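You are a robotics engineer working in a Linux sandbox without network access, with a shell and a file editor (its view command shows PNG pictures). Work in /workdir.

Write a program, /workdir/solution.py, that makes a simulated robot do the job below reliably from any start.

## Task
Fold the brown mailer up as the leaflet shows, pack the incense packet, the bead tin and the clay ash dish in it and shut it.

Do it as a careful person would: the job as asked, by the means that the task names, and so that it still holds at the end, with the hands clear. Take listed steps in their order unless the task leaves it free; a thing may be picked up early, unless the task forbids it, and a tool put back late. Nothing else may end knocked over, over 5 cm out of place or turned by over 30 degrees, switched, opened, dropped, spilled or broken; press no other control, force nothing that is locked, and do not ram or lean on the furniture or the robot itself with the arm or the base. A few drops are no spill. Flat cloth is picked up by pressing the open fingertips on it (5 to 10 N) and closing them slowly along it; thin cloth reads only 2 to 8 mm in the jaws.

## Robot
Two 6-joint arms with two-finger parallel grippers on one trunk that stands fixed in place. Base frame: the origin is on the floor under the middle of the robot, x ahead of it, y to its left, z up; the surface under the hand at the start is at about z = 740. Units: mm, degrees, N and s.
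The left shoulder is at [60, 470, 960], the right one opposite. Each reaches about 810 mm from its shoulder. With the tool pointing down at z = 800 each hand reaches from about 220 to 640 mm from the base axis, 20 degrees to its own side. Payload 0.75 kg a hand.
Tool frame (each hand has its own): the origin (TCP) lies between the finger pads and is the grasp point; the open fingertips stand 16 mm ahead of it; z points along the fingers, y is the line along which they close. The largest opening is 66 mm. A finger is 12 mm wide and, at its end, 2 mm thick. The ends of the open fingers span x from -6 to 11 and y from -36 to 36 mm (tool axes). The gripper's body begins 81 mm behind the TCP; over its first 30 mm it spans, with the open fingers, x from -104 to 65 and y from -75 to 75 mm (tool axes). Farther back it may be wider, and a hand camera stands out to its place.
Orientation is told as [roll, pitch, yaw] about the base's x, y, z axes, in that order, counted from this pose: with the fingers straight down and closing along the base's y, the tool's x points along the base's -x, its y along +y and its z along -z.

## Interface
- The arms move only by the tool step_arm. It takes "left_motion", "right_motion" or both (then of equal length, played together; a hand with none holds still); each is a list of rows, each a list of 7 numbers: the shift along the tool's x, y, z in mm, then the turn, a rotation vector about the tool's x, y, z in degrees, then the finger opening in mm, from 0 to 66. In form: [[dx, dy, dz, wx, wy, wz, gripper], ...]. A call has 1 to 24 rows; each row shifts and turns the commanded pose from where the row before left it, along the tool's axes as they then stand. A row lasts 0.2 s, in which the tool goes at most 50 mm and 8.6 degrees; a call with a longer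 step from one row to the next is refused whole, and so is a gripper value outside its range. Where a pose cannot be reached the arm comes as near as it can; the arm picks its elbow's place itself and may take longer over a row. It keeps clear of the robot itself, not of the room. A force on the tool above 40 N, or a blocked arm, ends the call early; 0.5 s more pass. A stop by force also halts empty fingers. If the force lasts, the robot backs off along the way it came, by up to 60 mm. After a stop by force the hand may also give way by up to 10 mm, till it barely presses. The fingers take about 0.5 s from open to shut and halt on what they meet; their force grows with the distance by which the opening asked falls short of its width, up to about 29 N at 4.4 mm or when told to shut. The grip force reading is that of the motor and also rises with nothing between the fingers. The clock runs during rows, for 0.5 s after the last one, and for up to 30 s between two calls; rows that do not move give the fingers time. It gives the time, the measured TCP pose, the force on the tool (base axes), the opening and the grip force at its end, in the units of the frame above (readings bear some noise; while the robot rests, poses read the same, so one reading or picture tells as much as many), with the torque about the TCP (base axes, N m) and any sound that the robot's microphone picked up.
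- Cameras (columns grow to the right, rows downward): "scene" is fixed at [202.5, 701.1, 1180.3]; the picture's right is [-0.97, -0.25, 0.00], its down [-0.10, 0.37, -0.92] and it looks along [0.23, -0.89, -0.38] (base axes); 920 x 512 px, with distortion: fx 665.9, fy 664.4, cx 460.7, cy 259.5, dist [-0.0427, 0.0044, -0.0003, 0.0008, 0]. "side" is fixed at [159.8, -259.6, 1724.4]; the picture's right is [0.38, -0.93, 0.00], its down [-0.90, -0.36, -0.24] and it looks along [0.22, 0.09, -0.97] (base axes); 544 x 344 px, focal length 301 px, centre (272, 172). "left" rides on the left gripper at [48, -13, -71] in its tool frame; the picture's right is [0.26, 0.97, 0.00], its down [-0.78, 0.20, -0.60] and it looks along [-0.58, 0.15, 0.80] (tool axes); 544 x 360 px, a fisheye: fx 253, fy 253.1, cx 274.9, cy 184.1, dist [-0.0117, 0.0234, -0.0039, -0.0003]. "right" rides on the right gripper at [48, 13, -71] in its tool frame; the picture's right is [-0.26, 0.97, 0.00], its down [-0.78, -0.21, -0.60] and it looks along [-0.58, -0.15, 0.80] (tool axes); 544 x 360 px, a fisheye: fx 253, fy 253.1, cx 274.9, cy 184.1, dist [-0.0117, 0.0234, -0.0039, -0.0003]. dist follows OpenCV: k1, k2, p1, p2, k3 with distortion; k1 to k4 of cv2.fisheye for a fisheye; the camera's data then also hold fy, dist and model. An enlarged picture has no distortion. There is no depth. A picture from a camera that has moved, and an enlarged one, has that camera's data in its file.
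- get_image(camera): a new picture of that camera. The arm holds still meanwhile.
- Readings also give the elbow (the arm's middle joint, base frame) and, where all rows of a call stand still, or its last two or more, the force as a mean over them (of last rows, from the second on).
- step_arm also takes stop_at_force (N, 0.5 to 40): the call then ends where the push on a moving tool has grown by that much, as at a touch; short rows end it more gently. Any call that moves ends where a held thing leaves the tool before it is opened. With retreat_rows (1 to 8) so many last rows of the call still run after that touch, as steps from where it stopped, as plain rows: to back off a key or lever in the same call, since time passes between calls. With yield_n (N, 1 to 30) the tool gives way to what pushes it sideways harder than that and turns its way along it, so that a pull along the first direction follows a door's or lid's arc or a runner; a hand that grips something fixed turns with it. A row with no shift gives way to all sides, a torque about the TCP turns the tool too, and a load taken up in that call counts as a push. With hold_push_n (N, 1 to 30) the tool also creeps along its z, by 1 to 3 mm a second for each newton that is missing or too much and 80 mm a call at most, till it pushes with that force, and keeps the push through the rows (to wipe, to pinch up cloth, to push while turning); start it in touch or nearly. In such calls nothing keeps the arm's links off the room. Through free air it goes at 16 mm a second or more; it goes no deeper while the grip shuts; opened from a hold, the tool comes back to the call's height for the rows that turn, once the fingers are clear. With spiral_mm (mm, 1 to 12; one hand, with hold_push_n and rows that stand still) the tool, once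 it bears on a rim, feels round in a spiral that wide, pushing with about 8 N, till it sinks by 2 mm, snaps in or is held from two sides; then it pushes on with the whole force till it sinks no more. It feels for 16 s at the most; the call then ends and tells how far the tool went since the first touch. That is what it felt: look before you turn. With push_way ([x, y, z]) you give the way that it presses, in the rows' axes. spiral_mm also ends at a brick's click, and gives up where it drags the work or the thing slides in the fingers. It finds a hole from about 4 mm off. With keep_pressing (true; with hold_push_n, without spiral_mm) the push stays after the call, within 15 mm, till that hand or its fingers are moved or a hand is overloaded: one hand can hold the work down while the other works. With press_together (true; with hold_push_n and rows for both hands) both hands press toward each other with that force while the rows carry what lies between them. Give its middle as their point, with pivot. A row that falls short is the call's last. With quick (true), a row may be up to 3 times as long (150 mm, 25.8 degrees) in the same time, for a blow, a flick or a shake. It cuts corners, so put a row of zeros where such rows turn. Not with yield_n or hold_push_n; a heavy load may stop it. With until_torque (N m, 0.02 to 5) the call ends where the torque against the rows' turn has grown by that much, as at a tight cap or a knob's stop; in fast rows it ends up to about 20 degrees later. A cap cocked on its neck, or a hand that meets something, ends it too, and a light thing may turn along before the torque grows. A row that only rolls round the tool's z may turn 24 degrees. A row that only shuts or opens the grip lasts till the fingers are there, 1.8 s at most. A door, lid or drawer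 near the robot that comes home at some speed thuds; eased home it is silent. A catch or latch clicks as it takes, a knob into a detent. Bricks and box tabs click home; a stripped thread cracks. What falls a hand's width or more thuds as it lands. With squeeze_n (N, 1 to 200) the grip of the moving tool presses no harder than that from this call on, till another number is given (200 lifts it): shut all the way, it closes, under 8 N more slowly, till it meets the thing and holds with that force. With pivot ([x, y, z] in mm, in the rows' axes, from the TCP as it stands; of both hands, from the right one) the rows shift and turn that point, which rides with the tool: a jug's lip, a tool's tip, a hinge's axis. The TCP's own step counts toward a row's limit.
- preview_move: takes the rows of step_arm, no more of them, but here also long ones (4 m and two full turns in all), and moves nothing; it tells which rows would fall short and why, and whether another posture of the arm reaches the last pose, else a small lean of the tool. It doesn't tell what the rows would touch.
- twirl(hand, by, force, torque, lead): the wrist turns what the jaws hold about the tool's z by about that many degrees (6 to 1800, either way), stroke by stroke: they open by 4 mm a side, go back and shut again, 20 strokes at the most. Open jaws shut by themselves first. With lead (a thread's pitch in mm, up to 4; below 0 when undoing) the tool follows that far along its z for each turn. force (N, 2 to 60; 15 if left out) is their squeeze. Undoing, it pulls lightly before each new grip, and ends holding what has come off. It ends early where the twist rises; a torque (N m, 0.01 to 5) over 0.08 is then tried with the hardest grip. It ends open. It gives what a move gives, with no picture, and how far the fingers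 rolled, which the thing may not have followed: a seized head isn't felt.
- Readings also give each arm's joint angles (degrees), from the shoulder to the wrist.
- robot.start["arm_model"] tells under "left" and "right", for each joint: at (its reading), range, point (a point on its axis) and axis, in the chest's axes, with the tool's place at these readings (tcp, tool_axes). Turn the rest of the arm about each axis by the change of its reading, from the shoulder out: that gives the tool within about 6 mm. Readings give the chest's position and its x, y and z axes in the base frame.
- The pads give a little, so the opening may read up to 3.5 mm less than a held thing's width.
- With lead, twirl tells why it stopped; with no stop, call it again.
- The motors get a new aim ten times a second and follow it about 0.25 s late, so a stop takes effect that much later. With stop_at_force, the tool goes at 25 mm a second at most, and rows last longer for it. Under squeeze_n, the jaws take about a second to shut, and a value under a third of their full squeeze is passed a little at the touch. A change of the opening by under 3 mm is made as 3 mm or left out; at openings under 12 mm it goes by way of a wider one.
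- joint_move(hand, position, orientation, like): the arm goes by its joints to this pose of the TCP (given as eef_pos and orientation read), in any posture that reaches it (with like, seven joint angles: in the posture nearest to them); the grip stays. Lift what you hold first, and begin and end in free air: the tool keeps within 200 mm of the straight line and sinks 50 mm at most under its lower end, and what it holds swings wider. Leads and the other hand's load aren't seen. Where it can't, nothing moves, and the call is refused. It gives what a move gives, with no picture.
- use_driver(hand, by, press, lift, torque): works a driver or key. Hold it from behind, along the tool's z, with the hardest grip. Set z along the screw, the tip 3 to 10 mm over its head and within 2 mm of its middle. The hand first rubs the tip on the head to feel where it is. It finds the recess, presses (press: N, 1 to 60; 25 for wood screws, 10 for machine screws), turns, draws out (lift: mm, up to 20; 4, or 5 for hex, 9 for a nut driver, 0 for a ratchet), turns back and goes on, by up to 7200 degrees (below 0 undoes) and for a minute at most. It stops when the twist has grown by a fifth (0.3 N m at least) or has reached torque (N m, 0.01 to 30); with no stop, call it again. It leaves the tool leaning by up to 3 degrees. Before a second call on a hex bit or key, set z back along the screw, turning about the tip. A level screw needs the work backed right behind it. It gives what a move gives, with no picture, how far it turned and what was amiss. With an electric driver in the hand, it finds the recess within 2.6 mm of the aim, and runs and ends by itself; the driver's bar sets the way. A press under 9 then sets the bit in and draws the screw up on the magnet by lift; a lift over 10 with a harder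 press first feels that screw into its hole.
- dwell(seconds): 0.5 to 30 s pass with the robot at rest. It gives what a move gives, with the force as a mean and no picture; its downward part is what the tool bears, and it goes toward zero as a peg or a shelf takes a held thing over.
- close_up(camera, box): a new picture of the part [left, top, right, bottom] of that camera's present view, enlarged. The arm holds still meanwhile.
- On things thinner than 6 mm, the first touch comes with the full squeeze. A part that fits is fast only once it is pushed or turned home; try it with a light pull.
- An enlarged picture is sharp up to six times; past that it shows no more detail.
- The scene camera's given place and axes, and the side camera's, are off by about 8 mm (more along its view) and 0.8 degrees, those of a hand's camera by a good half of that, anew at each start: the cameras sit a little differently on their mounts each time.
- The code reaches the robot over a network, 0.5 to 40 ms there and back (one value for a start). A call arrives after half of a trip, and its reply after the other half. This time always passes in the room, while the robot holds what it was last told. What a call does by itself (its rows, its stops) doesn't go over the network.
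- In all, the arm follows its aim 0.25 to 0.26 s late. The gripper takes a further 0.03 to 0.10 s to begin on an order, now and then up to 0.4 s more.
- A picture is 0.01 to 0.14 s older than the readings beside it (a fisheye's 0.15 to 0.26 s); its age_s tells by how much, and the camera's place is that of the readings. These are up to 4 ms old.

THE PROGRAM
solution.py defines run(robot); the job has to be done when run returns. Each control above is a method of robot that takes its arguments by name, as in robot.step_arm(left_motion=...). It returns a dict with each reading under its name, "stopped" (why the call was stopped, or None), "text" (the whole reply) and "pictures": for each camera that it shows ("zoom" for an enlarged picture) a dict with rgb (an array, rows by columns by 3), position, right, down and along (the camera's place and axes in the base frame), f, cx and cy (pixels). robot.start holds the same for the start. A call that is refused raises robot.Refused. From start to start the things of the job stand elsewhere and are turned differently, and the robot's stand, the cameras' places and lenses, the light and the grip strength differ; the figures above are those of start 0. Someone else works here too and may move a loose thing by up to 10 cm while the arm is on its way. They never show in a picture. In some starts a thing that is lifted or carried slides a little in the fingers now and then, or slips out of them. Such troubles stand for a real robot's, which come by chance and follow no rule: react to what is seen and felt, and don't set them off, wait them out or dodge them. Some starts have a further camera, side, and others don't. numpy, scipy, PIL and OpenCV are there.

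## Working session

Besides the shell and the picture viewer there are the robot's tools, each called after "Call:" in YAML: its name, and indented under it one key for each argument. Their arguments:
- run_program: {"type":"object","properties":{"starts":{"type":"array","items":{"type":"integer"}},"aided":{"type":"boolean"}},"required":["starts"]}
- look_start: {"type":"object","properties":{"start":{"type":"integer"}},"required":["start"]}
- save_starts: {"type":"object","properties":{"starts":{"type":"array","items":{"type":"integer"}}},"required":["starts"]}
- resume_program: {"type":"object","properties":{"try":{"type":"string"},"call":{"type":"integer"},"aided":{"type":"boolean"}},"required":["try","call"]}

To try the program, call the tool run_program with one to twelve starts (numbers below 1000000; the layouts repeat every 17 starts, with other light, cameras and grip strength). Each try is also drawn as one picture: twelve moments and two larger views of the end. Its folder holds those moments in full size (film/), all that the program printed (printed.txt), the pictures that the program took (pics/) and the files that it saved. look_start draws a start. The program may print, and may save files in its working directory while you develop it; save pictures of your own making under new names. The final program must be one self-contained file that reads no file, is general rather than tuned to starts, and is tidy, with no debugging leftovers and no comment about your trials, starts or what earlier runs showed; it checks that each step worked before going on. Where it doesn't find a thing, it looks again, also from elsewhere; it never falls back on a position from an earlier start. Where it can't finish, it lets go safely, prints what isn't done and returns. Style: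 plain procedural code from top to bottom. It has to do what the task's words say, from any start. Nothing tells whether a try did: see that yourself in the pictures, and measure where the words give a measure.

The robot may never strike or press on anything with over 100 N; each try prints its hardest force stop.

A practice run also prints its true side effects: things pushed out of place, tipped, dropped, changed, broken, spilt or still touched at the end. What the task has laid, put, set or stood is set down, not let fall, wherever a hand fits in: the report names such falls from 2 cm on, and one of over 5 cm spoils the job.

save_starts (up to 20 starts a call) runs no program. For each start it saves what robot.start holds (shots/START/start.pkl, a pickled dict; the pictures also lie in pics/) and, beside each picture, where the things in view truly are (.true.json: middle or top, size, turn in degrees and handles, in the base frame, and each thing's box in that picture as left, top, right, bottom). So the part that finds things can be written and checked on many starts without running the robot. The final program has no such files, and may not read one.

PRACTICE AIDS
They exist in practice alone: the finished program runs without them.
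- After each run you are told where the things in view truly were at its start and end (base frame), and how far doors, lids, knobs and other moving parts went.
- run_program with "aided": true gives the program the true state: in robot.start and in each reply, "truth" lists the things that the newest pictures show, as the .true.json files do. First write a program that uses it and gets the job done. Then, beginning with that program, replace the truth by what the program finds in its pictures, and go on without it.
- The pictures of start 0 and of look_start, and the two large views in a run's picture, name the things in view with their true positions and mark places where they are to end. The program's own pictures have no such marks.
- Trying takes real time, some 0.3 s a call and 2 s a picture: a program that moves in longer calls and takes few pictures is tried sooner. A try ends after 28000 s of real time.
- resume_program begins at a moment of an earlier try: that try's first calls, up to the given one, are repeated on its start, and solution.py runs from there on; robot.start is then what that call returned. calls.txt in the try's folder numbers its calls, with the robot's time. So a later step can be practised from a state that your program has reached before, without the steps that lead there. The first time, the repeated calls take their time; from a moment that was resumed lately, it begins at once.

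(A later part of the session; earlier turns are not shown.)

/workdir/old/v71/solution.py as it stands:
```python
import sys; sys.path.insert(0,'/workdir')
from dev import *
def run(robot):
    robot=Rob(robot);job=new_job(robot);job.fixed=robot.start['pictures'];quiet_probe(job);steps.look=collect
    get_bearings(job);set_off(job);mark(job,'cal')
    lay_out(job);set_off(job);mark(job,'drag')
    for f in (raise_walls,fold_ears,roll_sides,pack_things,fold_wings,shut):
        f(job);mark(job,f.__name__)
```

```bash
cd /workdir; md5sum solution.py cand_098.py; wc solution.py; ls -d runs/098* | head -20; ls runs/098_start5006 runs/098_start5006/pics | tail -40
```

```text
938f75c7afc18305f910d7661aedd439  solution.py
938f75c7afc18305f910d7661aedd439  cand_098.py
  2212  13937 100558 solution.py
runs/098_start5003
runs/098_start5004
runs/098_start5005
runs/098_start5006
runs/098_start5007
runs/098_start5008
runs/098_start5009
runs/098_start5010
runs/098_start5011
runs/098_start5012
runs/098_start5013
runs/098_start5014
536_left.json
536_left.png
538_left.json
538_left.png
540_left.json
540_left.png
542_left.json
542_left.png
551_left.json
551_left.png
553_left.json
553_left.png
568_left.json
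568_left.png
570_left.json
570_left.png
580_right.json
580_right.png
583_right.json
583_right.png
597_right.json
597_right.png
599_right.json
599_right.png
603_right.json
603_right.png
605_right.json
605_right.png
613_left.json
613_left.png
615_left.json
615_left.png
629_left.json
629_left.png
631_left.json
631_left.png
670_left.json
670_left.png
672_left.json
672_left.png
```

```bash
cd /workdir; ls runs/098_start5006; cat > mont098.py <<'EOF'
import glob, sys
from PIL import Image, ImageDraw
run = sys.argv[1]
ims = []
for d in sorted(glob.glob(f'runs/{run}_start*')):
    ps = sorted(glob.glob(d + '/pics/*.png'))
    im = Image.open(ps[int(sys.argv[2])]).convert('RGB').resize((544, 360))
    ImageDraw.Draw(im).text((5, 5), d[-4:] + ' ' + ps[int(sys.argv[2])].split('/')[-1], fill=(255, 255, 0))
    ims.append(im)
W = 3
H = (len(ims) + W - 1) // W
M = Image.new('RGB', (544 * W, 360 * H))
for i, im in enumerate(ims):
    M.paste(im, (544 * (i % W), 360 * (i // W)))
M.save(sys.argv[3])
EOF
python3 mont098.py 098 -15 /tmp/m098_pack.png; python3 mont098.py 098 -1 /tmp/m098_end.png
```

```text
calls.txt
film
film.png
pics
printed.txt
solution.py
```

View /tmp/m098_pack.png

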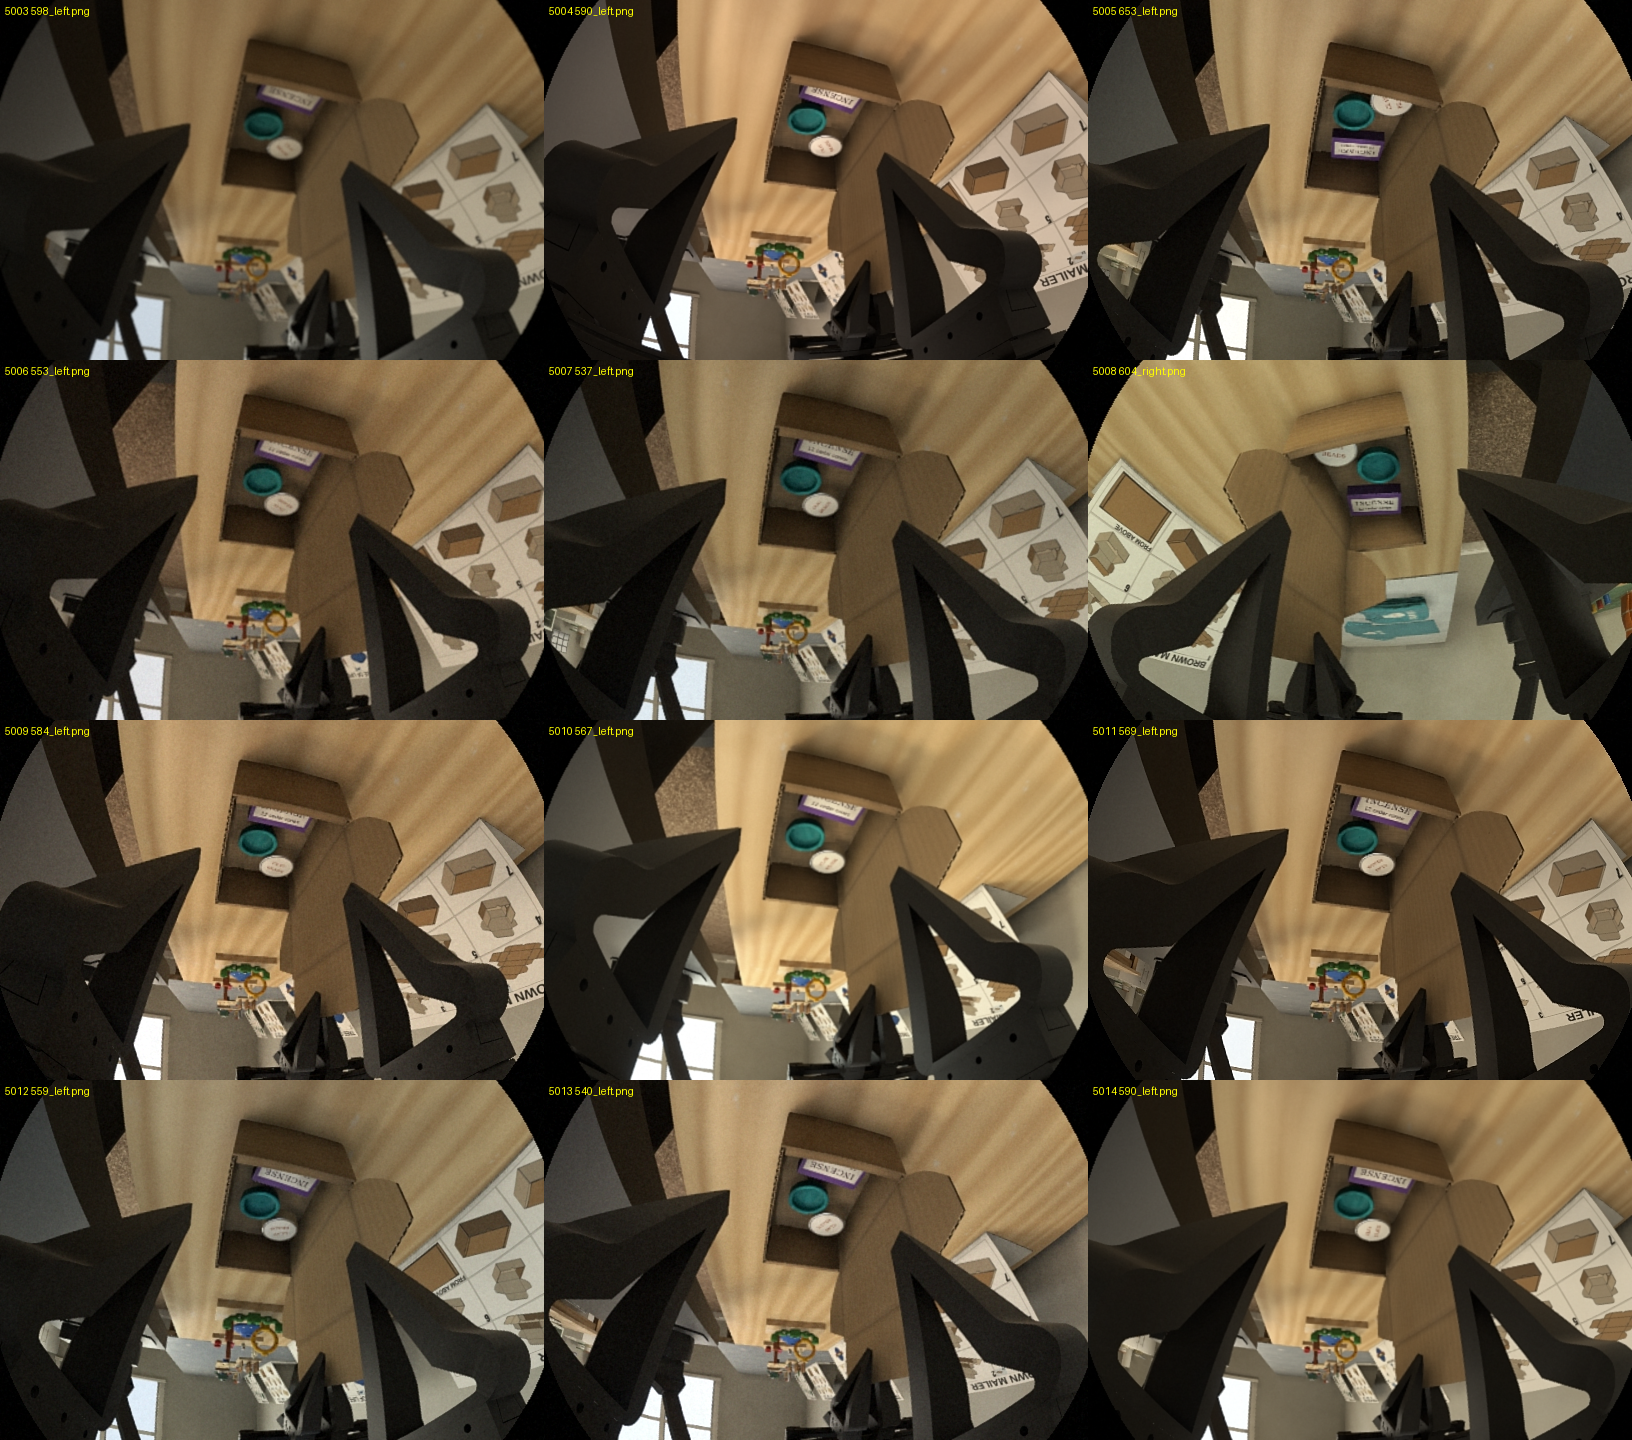

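View /tmp/m098_end.png

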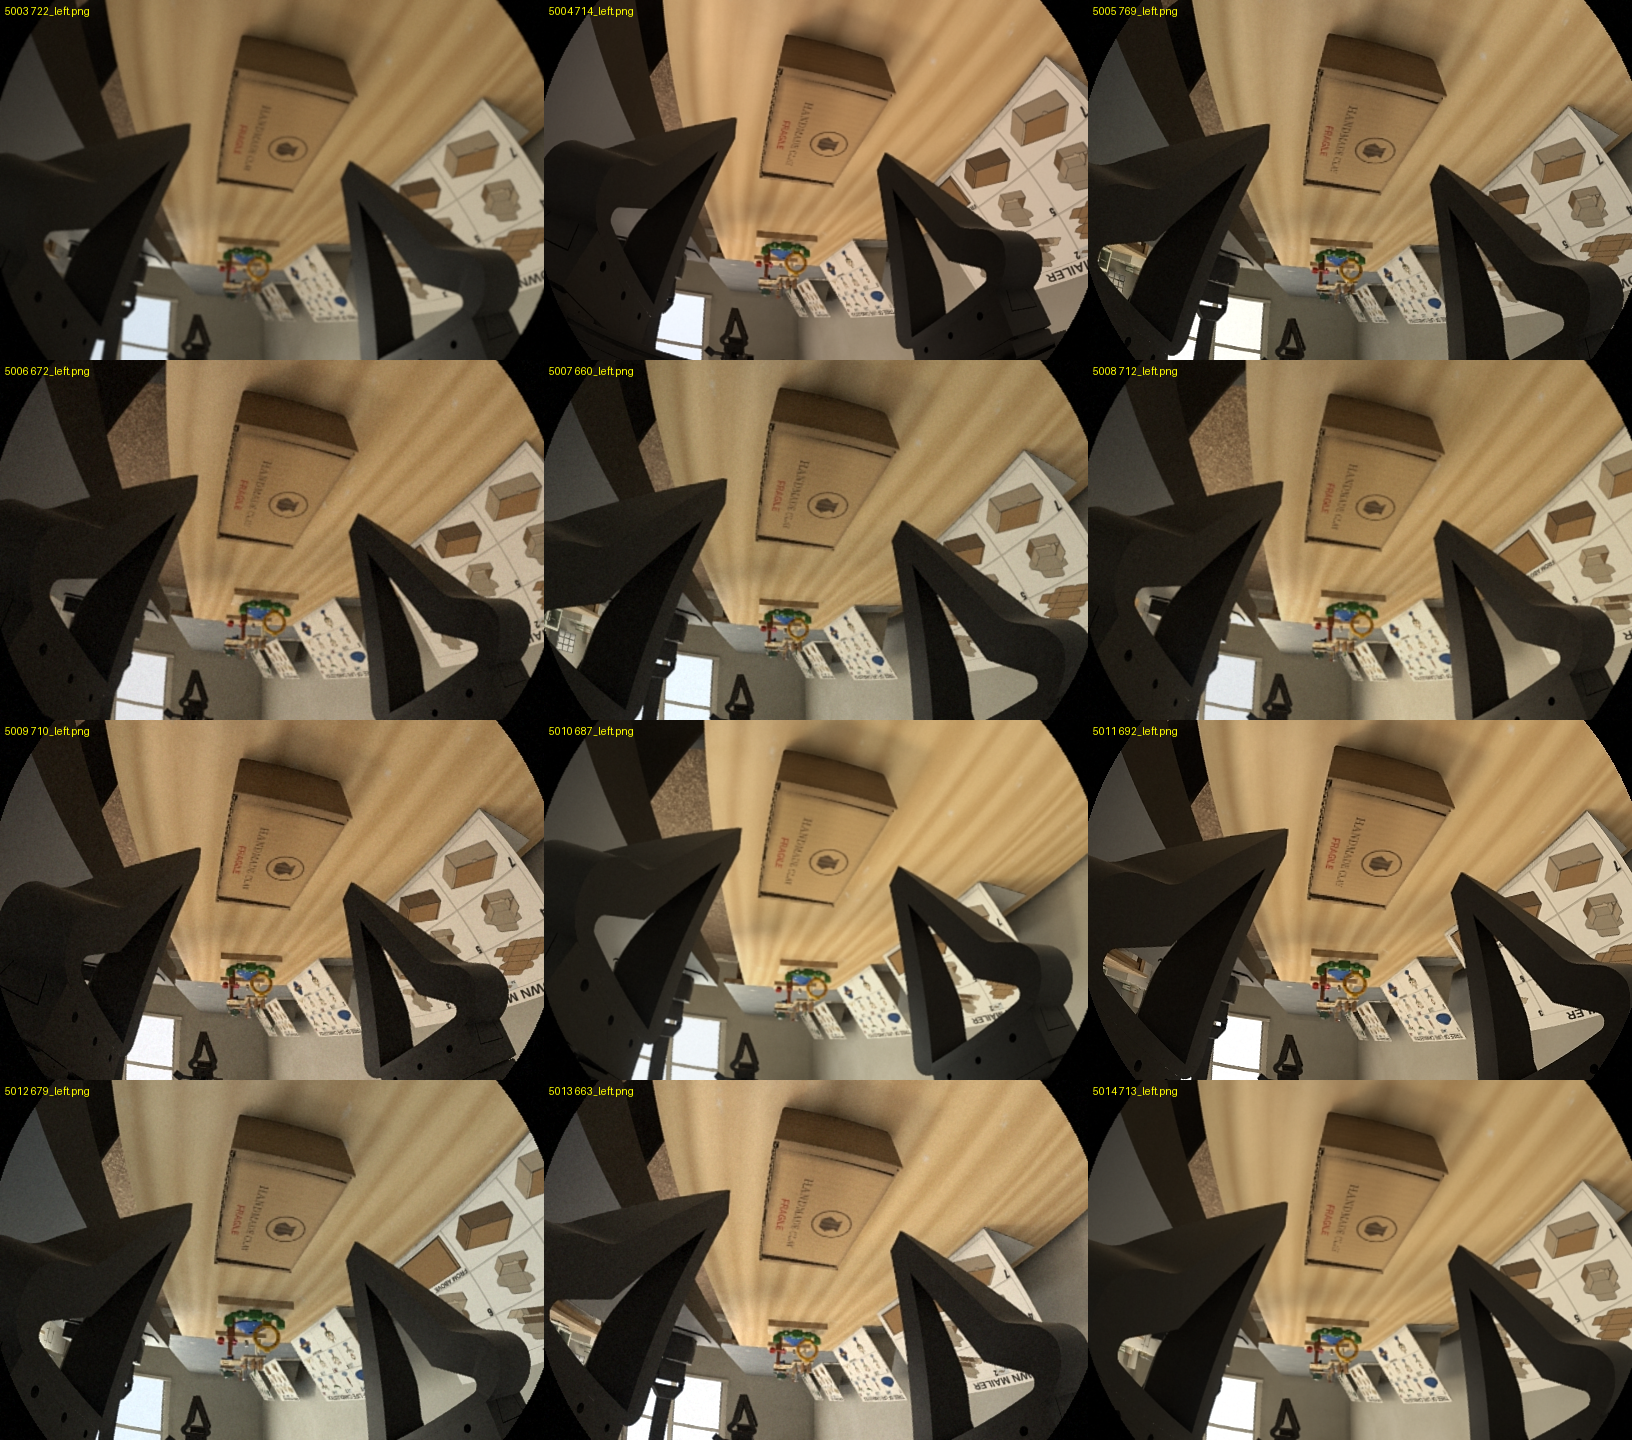

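Call:
run_program:
  starts: [5015,5016,5017,5018,5019]
  aided: false

```text
start 5015: the program ran to its end; ended at 1260 s after 670 calls; force stops 0; side effects: none; picture: runs/099_start5015/film.png
truly, at the start (base frame, mm): brown mailer middle [348.0, -112.0, 741.0], turned -73.0 degrees; incense packet middle [291.0, -353.0, 749.0], turned -23.0 degrees; brown mailer inside top [352.0, -111.0, 743.0], turned -73.0 degrees; bead tin middle [506.0, 200.0, 749.0], turned -76.0 degrees; clay ash dish middle [519.0, -359.0, 748.0], turned -7.0 degrees; brown mailer left outer wall middle [310.0, 7.0, 741.0], turned to -0.0 degrees (shut 90.0, open 0.0); brown mailer left back ear middle [394.0, 22.0, 741.0], turned to 0.0 degrees (shut 90.0, open 0.0); brown mailer left wall top middle [300.0, 41.0, 741.0], turned to 0.0 degrees (shut 90.0, open 0.0); brown mailer left inner wall middle [290.0, 73.0, 741.0], turned to 0.0 degrees (shut 90.0, open 0.0); brown mailer back wall middle [430.0, -86.0, 741.0], turned to -0.0 degrees (shut 90.0, open 0.0); brown mailer left front ear middle [234.0, -28.0, 741.0], turned to -0.0 degrees (shut 90.0, open 0.0); brown mailer left lid wing middle [478.0, 39.0, 741.0], turned to 0.0 degrees (shut 90.0, open 0.0); brown mailer right wall top middle [395.0, -264.0, 741.0], turned to 0.0 degrees (shut 90.0, open 0.0); brown mailer right inner wall middle [406.0, -297.0, 741.0], turned to 0.0 degrees (shut 90.0, open 0.0); brown mailer right outer wall middle [385.0, -231.0, 741.0], turned to -0.0 degrees (shut 90.0, open 0.0); brown mailer right front ear middle [301.0, -246.0, 741.0], turned to -0.0 degrees (shut 90.0, open 0.0)
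truly, at the end (base frame, mm): brown mailer middle [374.0, 42.0, 741.0], turned -92.0 degrees; incense packet middle [379.0, 89.0, 752.0], turned 170.0 degrees; brown mailer inside top [378.0, 42.0, 743.0], turned -92.0 degrees; bead tin middle [396.0, -8.0, 752.0], turned -161.0 degrees; clay ash dish middle [354.0, 26.0, 751.0], turned 81.0 degrees; brown mailer left wall top middle [377.0, 132.0, 804.0], turned to 90.7 degrees (shut 90.0, open 0.0); brown mailer left front ear middle [346.0, 133.0, 772.0], turned to 89.5 degrees (shut 90.0, open 0.0); brown mailer left outer wall middle [377.0, 135.0, 773.0], turned to 89.6 degrees (shut 90.0, open 0.0); brown mailer left lid wing middle [378.0, 123.0, 779.0], turned to 91.9 degrees (shut 90.0, open 0.0); brown mailer left inner wall middle [377.0, 128.0, 773.0], turned to 88.7 degrees (shut 90.0, open 0.0); brown mailer left back ear middle [406.0, 131.0, 771.0], turned to 89.5 degrees (shut 90.0, open 0.0); brown mailer right wall top middle [372.0, -48.0, 805.0], turned to 80.5 degrees (shut 90.0, open 0.0); clay bough middle [425.0, -505.0, 784.0], turned 0.0 degrees; brown mailer lid middle [374.0, 42.0, 802.0], turned to 91.3 degrees (shut 90.0, open 0.0); brown mailer right front ear middle [341.0, -47.0, 772.0], turned to 89.5 degrees (shut 90.0, open 0.0); brown mailer right outer wall middle [372.0, -52.0, 773.0], turned to 89.6 degrees (shut 90.0, open 0.0)
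truly, parts that move: brown mailer left outer wall turns from 90 (shut) to 0 (open) degrees: -0 at the start, -0.6 to 90.4 on the way, 89.6 at the end; brown mailer left back ear turns from 90 (shut) to 0 (open) degrees: 0 at the start, -35 to 145 on the way, 89.5 at the end; brown mailer left wall top turns from 90 (shut) to 0 (open) degrees: 0 at the start, -0.6 to 98.9 on the way, 90.7 at the end; brown mailer left inner wall turns from 90 (shut) to 0 (open) degrees: 0 at the start, 0 to 102.3 on the way, 88.7 at the end; brown mailer back wall turns from 90 (shut) to 0 (open) degrees: -0 at the start, -0.1 to 92.6 on the way, 91.2 at the end; brown mailer left front ear turns from 90 (shut) to 0 (open) degrees: -0 at the start, -41.8 to 149.7 on the way, 89.5 at the end; brown mailer left lid wing turns from 90 (shut) to 0 (open) degrees: 0 at the start, -1 to 155.2 on the way, 91.9 at the end; brown mailer right wall top turns from 90 (shut) to 0 (open) degrees: 0 at the start, -1 to 98.8 on the way, 80.5 at the end
The mailer is folded, packed and shut.

start 5016: the program ran to its end; ended at 1180 s after 614 calls; force stops 0; side effects: none; picture: runs/099_start5016/film.png
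truly, at the start (base frame, mm): brown mailer middle [376.0, -113.0, 741.0], turned -66.0 degrees; incense packet middle [413.0, -413.0, 749.0], turned -134.0 degrees; brown mailer inside top [380.0, -112.0, 743.0], turned -66.0 degrees; bead tin middle [515.0, 221.0, 749.0], turned 30.0 degrees; clay ash dish middle [558.0, -275.0, 748.0], turned -139.0 degrees; brown mailer left outer wall middle [325.0, 1.0, 741.0], turned to -0.0 degrees (shut 90.0, open 0.0); brown mailer left wall top middle [310.0, 32.0, 741.0], turned to 0.0 degrees (shut 90.0, open 0.0); brown mailer left front ear middle [253.0, -44.0, 741.0], turned to -0.0 degrees (shut 90.0, open 0.0); brown mailer left inner wall middle [296.0, 64.0, 741.0], turned to 0.0 degrees (shut 90.0, open 0.0); brown mailer left back ear middle [406.0, 25.0, 741.0], turned to 0.0 degrees (shut 90.0, open 0.0); brown mailer front wall middle [298.0, -148.0, 741.0], turned to 0.0 degrees (shut 90.0, open 0.0); brown mailer back wall middle [454.0, -78.0, 741.0], turned to -0.0 degrees (shut 90.0, open 0.0); brown mailer left lid wing middle [487.0, 53.0, 741.0], turned to 0.0 degrees (shut 90.0, open 0.0); brown mailer right front ear middle [346.0, -251.0, 741.0], turned to -0.0 degrees (shut 90.0, open 0.0); brown mailer right wall top middle [442.0, -259.0, 741.0], turned to 0.0 degrees (shut 90.0, open 0.0); brown mailer right outer wall middle [428.0, -227.0, 741.0], turned to -0.0 degrees (shut 90.0, open 0.0)
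truly, at the end (base frame, mm): brown mailer middle [373.0, 27.0, 741.0], turned -92.0 degrees; incense packet middle [381.0, 77.0, 752.0], turned -11.0 degrees; brown mailer inside top [377.0, 27.0, 743.0], turned -92.0 degrees; bead tin middle [398.0, -21.0, 752.0], turned -69.0 degrees; clay ash dish middle [361.0, 18.0, 751.0], turned -50.0 degrees; brown mailer left wall top middle [376.0, 117.0, 805.0], turned to 80.6 degrees (shut 90.0, open 0.0); brown mailer left front ear middle [346.0, 118.0, 772.0], turned to 89.5 degrees (shut 90.0, open 0.0); brown mailer left outer wall middle [377.0, 121.0, 773.0], turned to 89.6 degrees (shut 90.0, open 0.0); brown mailer left inner wall middle [376.0, 114.0, 775.0], turned to 98.7 degrees (shut 90.0, open 0.0); brown mailer left lid wing middle [377.0, 109.0, 779.0], turned to 91.4 degrees (shut 90.0, open 0.0); brown mailer left back ear middle [406.0, 116.0, 771.0], turned to 89.5 degrees (shut 90.0, open 0.0); brown mailer right wall top middle [370.0, -63.0, 805.0], turned to 81.1 degrees (shut 90.0, open 0.0); brown mailer right front ear middle [339.0, -62.0, 772.0], turned to 89.5 degrees (shut 90.0, open 0.0); brown mailer right outer wall middle [370.0, -66.0, 773.0], turned to 89.6 degrees (shut 90.0, open 0.0); brown mailer right inner wall middle [370.0, -59.0, 775.0], turned to 98.1 degrees (shut 90.0, open 0.0); brown mailer right lid wing middle [371.0, -55.0, 779.0], turned to 89.3 degrees (shut 90.0, open 0.0)
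truly, parts that move: brown mailer left outer wall turns from 90 (shut) to 0 (open) degrees: -0 at the start, -0.2 to 90.4 on the way, 89.6 at the end; brown mailer left wall top turns from 90 (shut) to 0 (open) degrees: 0 at the start, -0.9 to 99 on the way, 80.6 at the end; brown mailer left front ear turns from 90 (shut) to 0 (open) degrees: -0 at the start, -27.8 to 149.7 on the way, 89.5 at the end; brown mailer left inner wall turns from 90 (shut) to 0 (open) degrees: 0 at the start, 0 to 110.1 on the way, 98.7 at the end; brown mailer left back ear turns from 90 (shut) to 0 (open) degrees: 0 at the start, -32.9 to 147.6 on the way, 89.5 at the end; brown mailer front wall turns from 90 (shut) to 0 (open) degrees: 0 at the start, 0 to 148.5 on the way, 89.3 at the end; brown mailer back wall turns from 90 (shut) to 0 (open) degrees: -0 at the start, -0.1 to 91.2 on the way, 91.1 at the end; brown mailer left lid wing turns from 90 (shut) to 0 (open) degrees: 0 at the start, 0 to 153.9 on the way, 91.4 at the end
The mailer is folded, packed and shut.

start 5017: the program ran to its end; ended at 1179 s after 614 calls; force stops 0; side effects: none; picture: runs/099_start5017/film.png
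truly, at the start (base frame, mm): brown mailer middle [361.0, 95.0, 741.0], turned -79.0 degrees; incense packet middle [426.0, -223.0, 749.0], turned -178.0 degrees; brown mailer inside top [365.0, 96.0, 743.0], turned -79.0 degrees; bead tin middle [434.0, 375.0, 749.0], turned 172.0 degrees; clay ash dish middle [540.0, -129.0, 748.0], turned 169.0 degrees; brown mailer left outer wall middle [338.0, 218.0, 741.0], turned to -0.0 degrees (shut 90.0, open 0.0); brown mailer left wall top middle [331.0, 252.0, 741.0], turned to 0.0 degrees (shut 90.0, open 0.0); brown mailer left back ear middle [423.0, 223.0, 741.0], turned to 0.0 degrees (shut 90.0, open 0.0); brown mailer left inner wall middle [325.0, 286.0, 741.0], turned to 0.0 degrees (shut 90.0, open 0.0); brown mailer left front ear middle [257.0, 191.0, 741.0], turned to -0.0 degrees (shut 90.0, open 0.0); brown mailer back wall middle [445.0, 111.0, 741.0], turned to -0.0 degrees (shut 90.0, open 0.0); brown mailer right inner wall middle [397.0, -95.0, 741.0], turned to 0.0 degrees (shut 90.0, open 0.0); brown mailer front wall middle [277.0, 79.0, 741.0], turned to 0.0 degrees (shut 90.0, open 0.0); brown mailer left lid wing middle [508.0, 230.0, 741.0], turned to 0.0 degrees (shut 90.0, open 0.0); brown mailer right wall top middle [391.0, -62.0, 741.0], turned to 0.0 degrees (shut 90.0, open 0.0); brown mailer right front ear middle [300.0, -32.0, 741.0], turned to -0.0 degrees (shut 90.0, open 0.0)
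truly, at the end (base frame, mm): brown mailer middle [376.0, 40.0, 741.0], turned -91.0 degrees; incense packet middle [383.0, 89.0, 752.0], turned -11.0 degrees; brown mailer inside top [380.0, 40.0, 743.0], turned -91.0 degrees; clay ash dish middle [361.0, 33.0, 751.0], turned -105.0 degrees; clay trunk middle [420.0, -413.0, 810.0], turned -90.0 degrees; brown mailer left wall top middle [378.0, 130.0, 805.0], turned to 83.3 degrees (shut 90.0, open 0.0); clay bough middle [475.0, -355.0, 784.0], turned 0.0 degrees; brown mailer left front ear middle [347.0, 131.0, 772.0], turned to 89.5 degrees (shut 90.0, open 0.0); brown mailer left outer wall middle [378.0, 134.0, 773.0], turned to 89.6 degrees (shut 90.0, open 0.0); brown mailer left lid wing middle [379.0, 122.0, 779.0], turned to 91.3 degrees (shut 90.0, open 0.0); brown mailer left inner wall middle [378.0, 127.0, 774.0], turned to 96.0 degrees (shut 90.0, open 0.0); brown mailer left back ear middle [407.0, 130.0, 771.0], turned to 89.5 degrees (shut 90.0, open 0.0); clay wreath middle [517.0, -413.0, 809.0], turned 0.0 degrees; pegged painting block middle [475.0, -385.0, 756.0], turned -90.0 degrees; brown mailer right wall top middle [374.0, -50.0, 805.0], turned to 83.9 degrees (shut 90.0, open 0.0); brown mailer lid middle [376.0, 40.0, 802.0], turned to 91.3 degrees (shut 90.0, open 0.0)
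truly, parts that move: brown mailer left outer wall turns from 90 (shut) to 0 (open) degrees: -0 at the start, -0.2 to 90.4 on the way, 89.6 at the end; brown mailer left wall top turns from 90 (shut) to 0 (open) degrees: 0 at the start, -0.9 to 98.5 on the way, 83.3 at the end; brown mailer left back ear turns from 90 (shut) to 0 (open) degrees: 0 at the start, -29.3 to 147.9 on the way, 89.5 at the end; brown mailer left inner wall turns from 90 (shut) to 0 (open) degrees: 0 at the start, 0 to 101.6 on the way, 96 at the end; brown mailer left front ear turns from 90 (shut) to 0 (open) degrees: -0 at the start, -34 to 145.6 on the way, 89.5 at the end; brown mailer back wall turns from 90 (shut) to 0 (open) degrees: -0 at the start, -0.1 to 92.6 on the way, 91.2 at the end; brown mailer right inner wall turns from 90 (shut) to 0 (open) degrees: 0 at the start, 0 to 108 on the way, 95.4 at the end; brown mailer front wall turns from 90 (shut) to 0 (open) degrees: 0 at the start, 0 to 150.1 on the way, 89.2 at the end
The mailer is folded, packed and shut.

start 5018: the program ran to its end; ended at 1223 s after 639 calls; force stops 0; side effects: none; picture: runs/099_start5018/film.png
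truly, at the start (base frame, mm): brown mailer middle [313.0, -116.0, 741.0], turned -90.0 degrees; incense packet middle [515.0, -301.0, 749.0], turned 11.0 degrees; brown mailer inside top [317.0, -116.0, 743.0], turned -90.0 degrees; bead tin middle [448.0, 181.0, 749.0], turned 47.0 degrees; clay ash dish middle [577.0, -416.0, 748.0], turned 150.0 degrees; clay bough middle [475.0, -505.0, 784.0], turned 0.0 degrees; clay trunk middle [420.0, -563.0, 810.0], turned -90.0 degrees; clay wreath middle [517.0, -563.0, 809.0], turned 0.0 degrees; brown mailer right inner wall middle [313.0, -310.0, 741.0], turned to 0.0 degrees (shut 90.0, open 0.0); brown mailer right wall top middle [313.0, -276.0, 741.0], turned to 0.0 degrees (shut 90.0, open 0.0); pegged painting block middle [475.0, -535.0, 756.0], turned -90.0 degrees; brown mailer right back ear middle [397.0, -230.0, 741.0], turned to 0.0 degrees (shut 90.0, open 0.0); brown mailer right outer wall middle [313.0, -241.0, 741.0], turned to -0.0 degrees (shut 90.0, open 0.0); brown mailer right lid wing middle [483.0, -221.0, 741.0], turned to 0.0 degrees (shut 90.0, open 0.0); brown mailer left outer wall middle [313.0, 9.0, 741.0], turned to -0.0 degrees (shut 90.0, open 0.0); brown mailer left wall top middle [313.0, 44.0, 741.0], turned to 0.0 degrees (shut 90.0, open 0.0)
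truly, at the end (base frame, mm): brown mailer middle [374.0, 28.0, 741.0], turned -94.0 degrees; incense packet middle [381.0, 76.0, 752.0], turned -7.0 degrees; bead tin middle [398.0, -21.0, 752.0], turned -37.0 degrees; clay ash dish middle [357.0, 20.0, 751.0], turned 177.0 degrees; brown mailer left wall top middle [381.0, 118.0, 805.0], turned to 80.8 degrees (shut 90.0, open 0.0); brown mailer left front ear middle [350.0, 120.0, 772.0], turned to 89.5 degrees (shut 90.0, open 0.0); brown mailer left outer wall middle [381.0, 121.0, 773.0], turned to 89.6 degrees (shut 90.0, open 0.0); brown mailer left inner wall middle [380.0, 114.0, 775.0], turned to 98.5 degrees (shut 90.0, open 0.0); brown mailer left lid wing middle [381.0, 109.0, 779.0], turned to 92.2 degrees (shut 90.0, open 0.0); brown mailer left back ear middle [410.0, 116.0, 771.0], turned to 89.5 degrees (shut 90.0, open 0.0); brown mailer right wall top middle [368.0, -62.0, 805.0], turned to 80.8 degrees (shut 90.0, open 0.0); brown mailer right outer wall middle [367.0, -65.0, 773.0], turned to 89.6 degrees (shut 90.0, open 0.0); brown mailer right front ear middle [337.0, -60.0, 772.0], turned to 89.5 degrees (shut 90.0, open 0.0); brown mailer right inner wall middle [368.0, -58.0, 775.0], turned to 98.4 degrees (shut 90.0, open 0.0); brown mailer right lid wing middle [369.0, -52.0, 779.0], turned to 94.2 degrees (shut 90.0, open 0.0); brown mailer right back ear middle [397.0, -64.0, 771.0], turned to 89.5 degrees (shut 90.0, open 0.0)
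truly, parts that move: brown mailer right inner wall turns from 90 (shut) to 0 (open) degrees: 0 at the start, 0 to 109.9 on the way, 98.4 at the end; brown mailer right wall top turns from 90 (shut) to 0 (open) degrees: 0 at the start, -1 to 98.9 on the way, 80.8 at the end; brown mailer right back ear turns from 90 (shut) to 0 (open) degrees: 0 at the start, -28.8 to 147.4 on the way, 89.5 at the end; brown mailer right outer wall turns from 90 (shut) to 0 (open) degrees: -0 at the start, -0.2 to 90.4 on the way, 89.6 at the end; brown mailer right lid wing turns from 90 (shut) to 0 (open) degrees: 0 at the start, 0 to 158.8 on the way, 94.2 at the end; brown mailer left outer wall turns from 90 (shut) to 0 (open) degrees: -0 at the start, -0.2 to 90.4 on the way, 89.6 at the end; brown mailer left wall top turns from 90 (shut) to 0 (open) degrees: 0 at the start, -0.8 to 98.9 on the way, 80.8 at the end; brown mailer right front ear turns from 90 (shut) to 0 (open) degrees: -0 at the start, -40.1 to 143.6 on the way, 89.5 at the end
The mailer is folded, packed and shut.

start 5019: the program ran to its end; ended at 1182 s after 634 calls; force stops 0; side effects: none; picture: runs/099_start5019/film.png
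truly, at the start (base frame, mm): brown mailer middle [373.0, -67.0, 741.0], turned -77.0 degrees; incense packet middle [321.0, -357.0, 749.0], turned 145.0 degrees; brown mailer inside top [377.0, -66.0, 743.0], turned -77.0 degrees; bead tin middle [567.0, 291.0, 749.0], turned 32.0 degrees; clay ash dish middle [567.0, -236.0, 748.0], turned -143.0 degrees; brown mailer left wall top middle [337.0, 89.0, 741.0], turned to 0.0 degrees (shut 90.0, open 0.0); brown mailer left inner wall middle [329.0, 122.0, 741.0], turned to 0.0 degrees (shut 90.0, open 0.0); brown mailer left outer wall middle [345.0, 55.0, 741.0], turned to -0.0 degrees (shut 90.0, open 0.0); brown mailer left back ear middle [429.0, 63.0, 741.0], turned to 0.0 degrees (shut 90.0, open 0.0); brown mailer left front ear middle [265.0, 25.0, 741.0], turned to -0.0 degrees (shut 90.0, open 0.0); brown mailer right front ear middle [317.0, -197.0, 741.0], turned to -0.0 degrees (shut 90.0, open 0.0); brown mailer right outer wall middle [402.0, -188.0, 741.0], turned to -0.0 degrees (shut 90.0, open 0.0); brown mailer right wall top middle [410.0, -222.0, 741.0], turned to 0.0 degrees (shut 90.0, open 0.0); brown mailer right inner wall middle [418.0, -256.0, 741.0], turned to 0.0 degrees (shut 90.0, open 0.0); brown mailer left lid wing middle [514.0, 75.0, 741.0], turned to 0.0 degrees (shut 90.0, open 0.0); brown mailer back wall middle [457.0, -47.0, 741.0], turned to -0.0 degrees (shut 90.0, open 0.0)
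truly, at the end (base frame, mm): brown mailer middle [371.0, 32.0, 741.0], turned -92.0 degrees; incense packet middle [378.0, 79.0, 752.0], turned 172.0 degrees; bead tin middle [394.0, -18.0, 752.0], turned -36.0 degrees; clay ash dish middle [354.0, 20.0, 751.0], turned -106.0 degrees; brown mailer left wall top middle [374.0, 122.0, 805.0], turned to 87.8 degrees (shut 90.0, open 0.0); clay trunk middle [420.0, -463.0, 810.0], turned -90.0 degrees; brown mailer left front ear middle [344.0, 123.0, 772.0], turned to 89.5 degrees (shut 90.0, open 0.0); brown mailer left outer wall middle [375.0, 125.0, 773.0], turned to 89.6 degrees (shut 90.0, open 0.0); brown mailer left lid wing middle [375.0, 114.0, 779.0], turned to 89.7 degrees (shut 90.0, open 0.0); clay bough middle [475.0, -405.0, 784.0], turned 0.0 degrees; brown mailer left inner wall middle [374.0, 118.0, 774.0], turned to 91.5 degrees (shut 90.0, open 0.0); brown mailer left back ear middle [404.0, 120.0, 771.0], turned to 89.5 degrees (shut 90.0, open 0.0); brown mailer right wall top middle [367.0, -59.0, 805.0], turned to 82.1 degrees (shut 90.0, open 0.0); pegged painting block middle [475.0, -435.0, 756.0], turned -90.0 degrees; clay wreath middle [517.0, -463.0, 809.0], turned 0.0 degrees; brown mailer right front ear middle [336.0, -57.0, 772.0], turned to 89.5 degrees (shut 90.0, open 0.0)
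truly, parts that move: brown mailer left wall top turns from 90 (shut) to 0 (open) degrees: 0 at the start, -0.7 to 99 on the way, 87.8 at the end; brown mailer left inner wall turns from 90 (shut) to 0 (open) degrees: 0 at the start, 0 to 110.3 on the way, 91.5 at the end; brown mailer left outer wall turns from 90 (shut) to 0 (open) degrees: -0 at the start, -0.2 to 90.4 on the way, 89.6 at the end; brown mailer left back ear turns from 90 (shut) to 0 (open) degrees: 0 at the start, -30.9 to 147.4 on the way, 89.5 at the end; brown mailer left front ear turns from 90 (shut) to 0 (open) degrees: -0 at the start, -32.9 to 149.5 on the way, 89.5 at the end; brown mailer right front ear turns from 90 (shut) to 0 (open) degrees: -0 at the start, -32.9 to 149 on the way, 89.5 at the end; brown mailer right outer wall turns from 90 (shut) to 0 (open) degrees: -0 at the start, -0.1 to 90.4 on the way, 89.6 at the end; brown mailer right wall top turns from 90 (shut) to 0 (open) degrees: 0 at the start, -0.7 to 98.9 on the way, 82.1 at the end
The bead tin has slipped out of the fingers.
Not yet done: pack the bead tin
The mailer is folded, packed and shut.
```

```bash
cd /workdir; python3 mont098.py 099 -15 /tmp/m099_pack.png; python3 mont098.py 099 -1 /tmp/m099_end.png
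python3 - <<'EOF'
from PIL import Image
a=Image.open('/tmp/m099_pack.png'); b=Image.open('/tmp/m099_end.png')
m=Image.new('RGB',(a.width,a.height+b.height)); m.paste(a,(0,0)); m.paste(b,(0,a.height)); m.save('/tmp/m099.png')
EOF
cat runs/099_start5019/printed.txt; grep -n "slipped" -B25 -A15 solution.py | sed -n 1,120p; grep -n -i "left the\|slip\|stopped" runs/099_start5019/calls.txt | head
```

```text
The bead tin has slipped out of the fingers.
Not yet done: pack the bead tin
The mailer is folded, packed and shut.
1720-    p = gripping(place, R, 0)[0]
1721-    travel(job, hand, p + 45 * Z, R, 0)
1722-    arrive(job, hand, line_path(job, hand, [(p + 14 * Z, R, 0)], 14))
1723-    set_down(job, hand, p, R, SIZES[name][1] + 14, THING_HEIGHT)
1724-    play(job, {hand: line_path(job, hand, [(p + 95 * Z, R, job.arm[hand].grip)])})
1725-    job.things[name].place = place
1726-
1727-
1728-def handle(job, name, lean, deliver):
1729-    """Pick a thing up and deliver it; where that fails, put it back. Gives whether all went well."""
1730-    hand = pick(job, name, lean)
1731-    p, R = aim_pose(job, hand)
1732-    try:
1733-        try:
1734-            play(job, {hand: line_path(job, hand, [(p + 40 * Z, R, 0)], 14)})
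1735-            deliver(hand)
1736-            return True
1737-        except Failed as trouble:
1738-            if isinstance(trouble, Slipped) or not job.carrying:
1739-                raise
1740-            print("Putting the %s back: %s" % (name, trouble))
1741-            p, R_now = aim_pose(job, hand)
1742-            play(job, {hand: line_path(job, hand, [(p - max(TABLE + 100 - p[2], 0) * R_now[:, 2], R_now, 0)])})
1743-            put_down(job, hand, name, job.things[name].place, R)
1744-    except Slipped:
1745:        print("The %s has slipped out of the fingers." % name)
1746-        job.carrying = False
1747-        back_off(job)
1748-    return False
1749-
1750-
1751-# ---------------------------------------------------------------- room to work
1752-
1753-WORK_LIE = np.array([368.0, 36, -90])
1754-
1755-
1756-def work_area(lie):
1757-    """Points of the table that the blank covers at a lie, or over which the hands work low down."""
1758-    grid = patch(np.zeros(3), 350, 10.0).reshape(-1, 3)
1759-    x, y = np.abs(grid[:, 0]), grid[:, 1]
1760-    origin, frame = lie_frame(lie)
```

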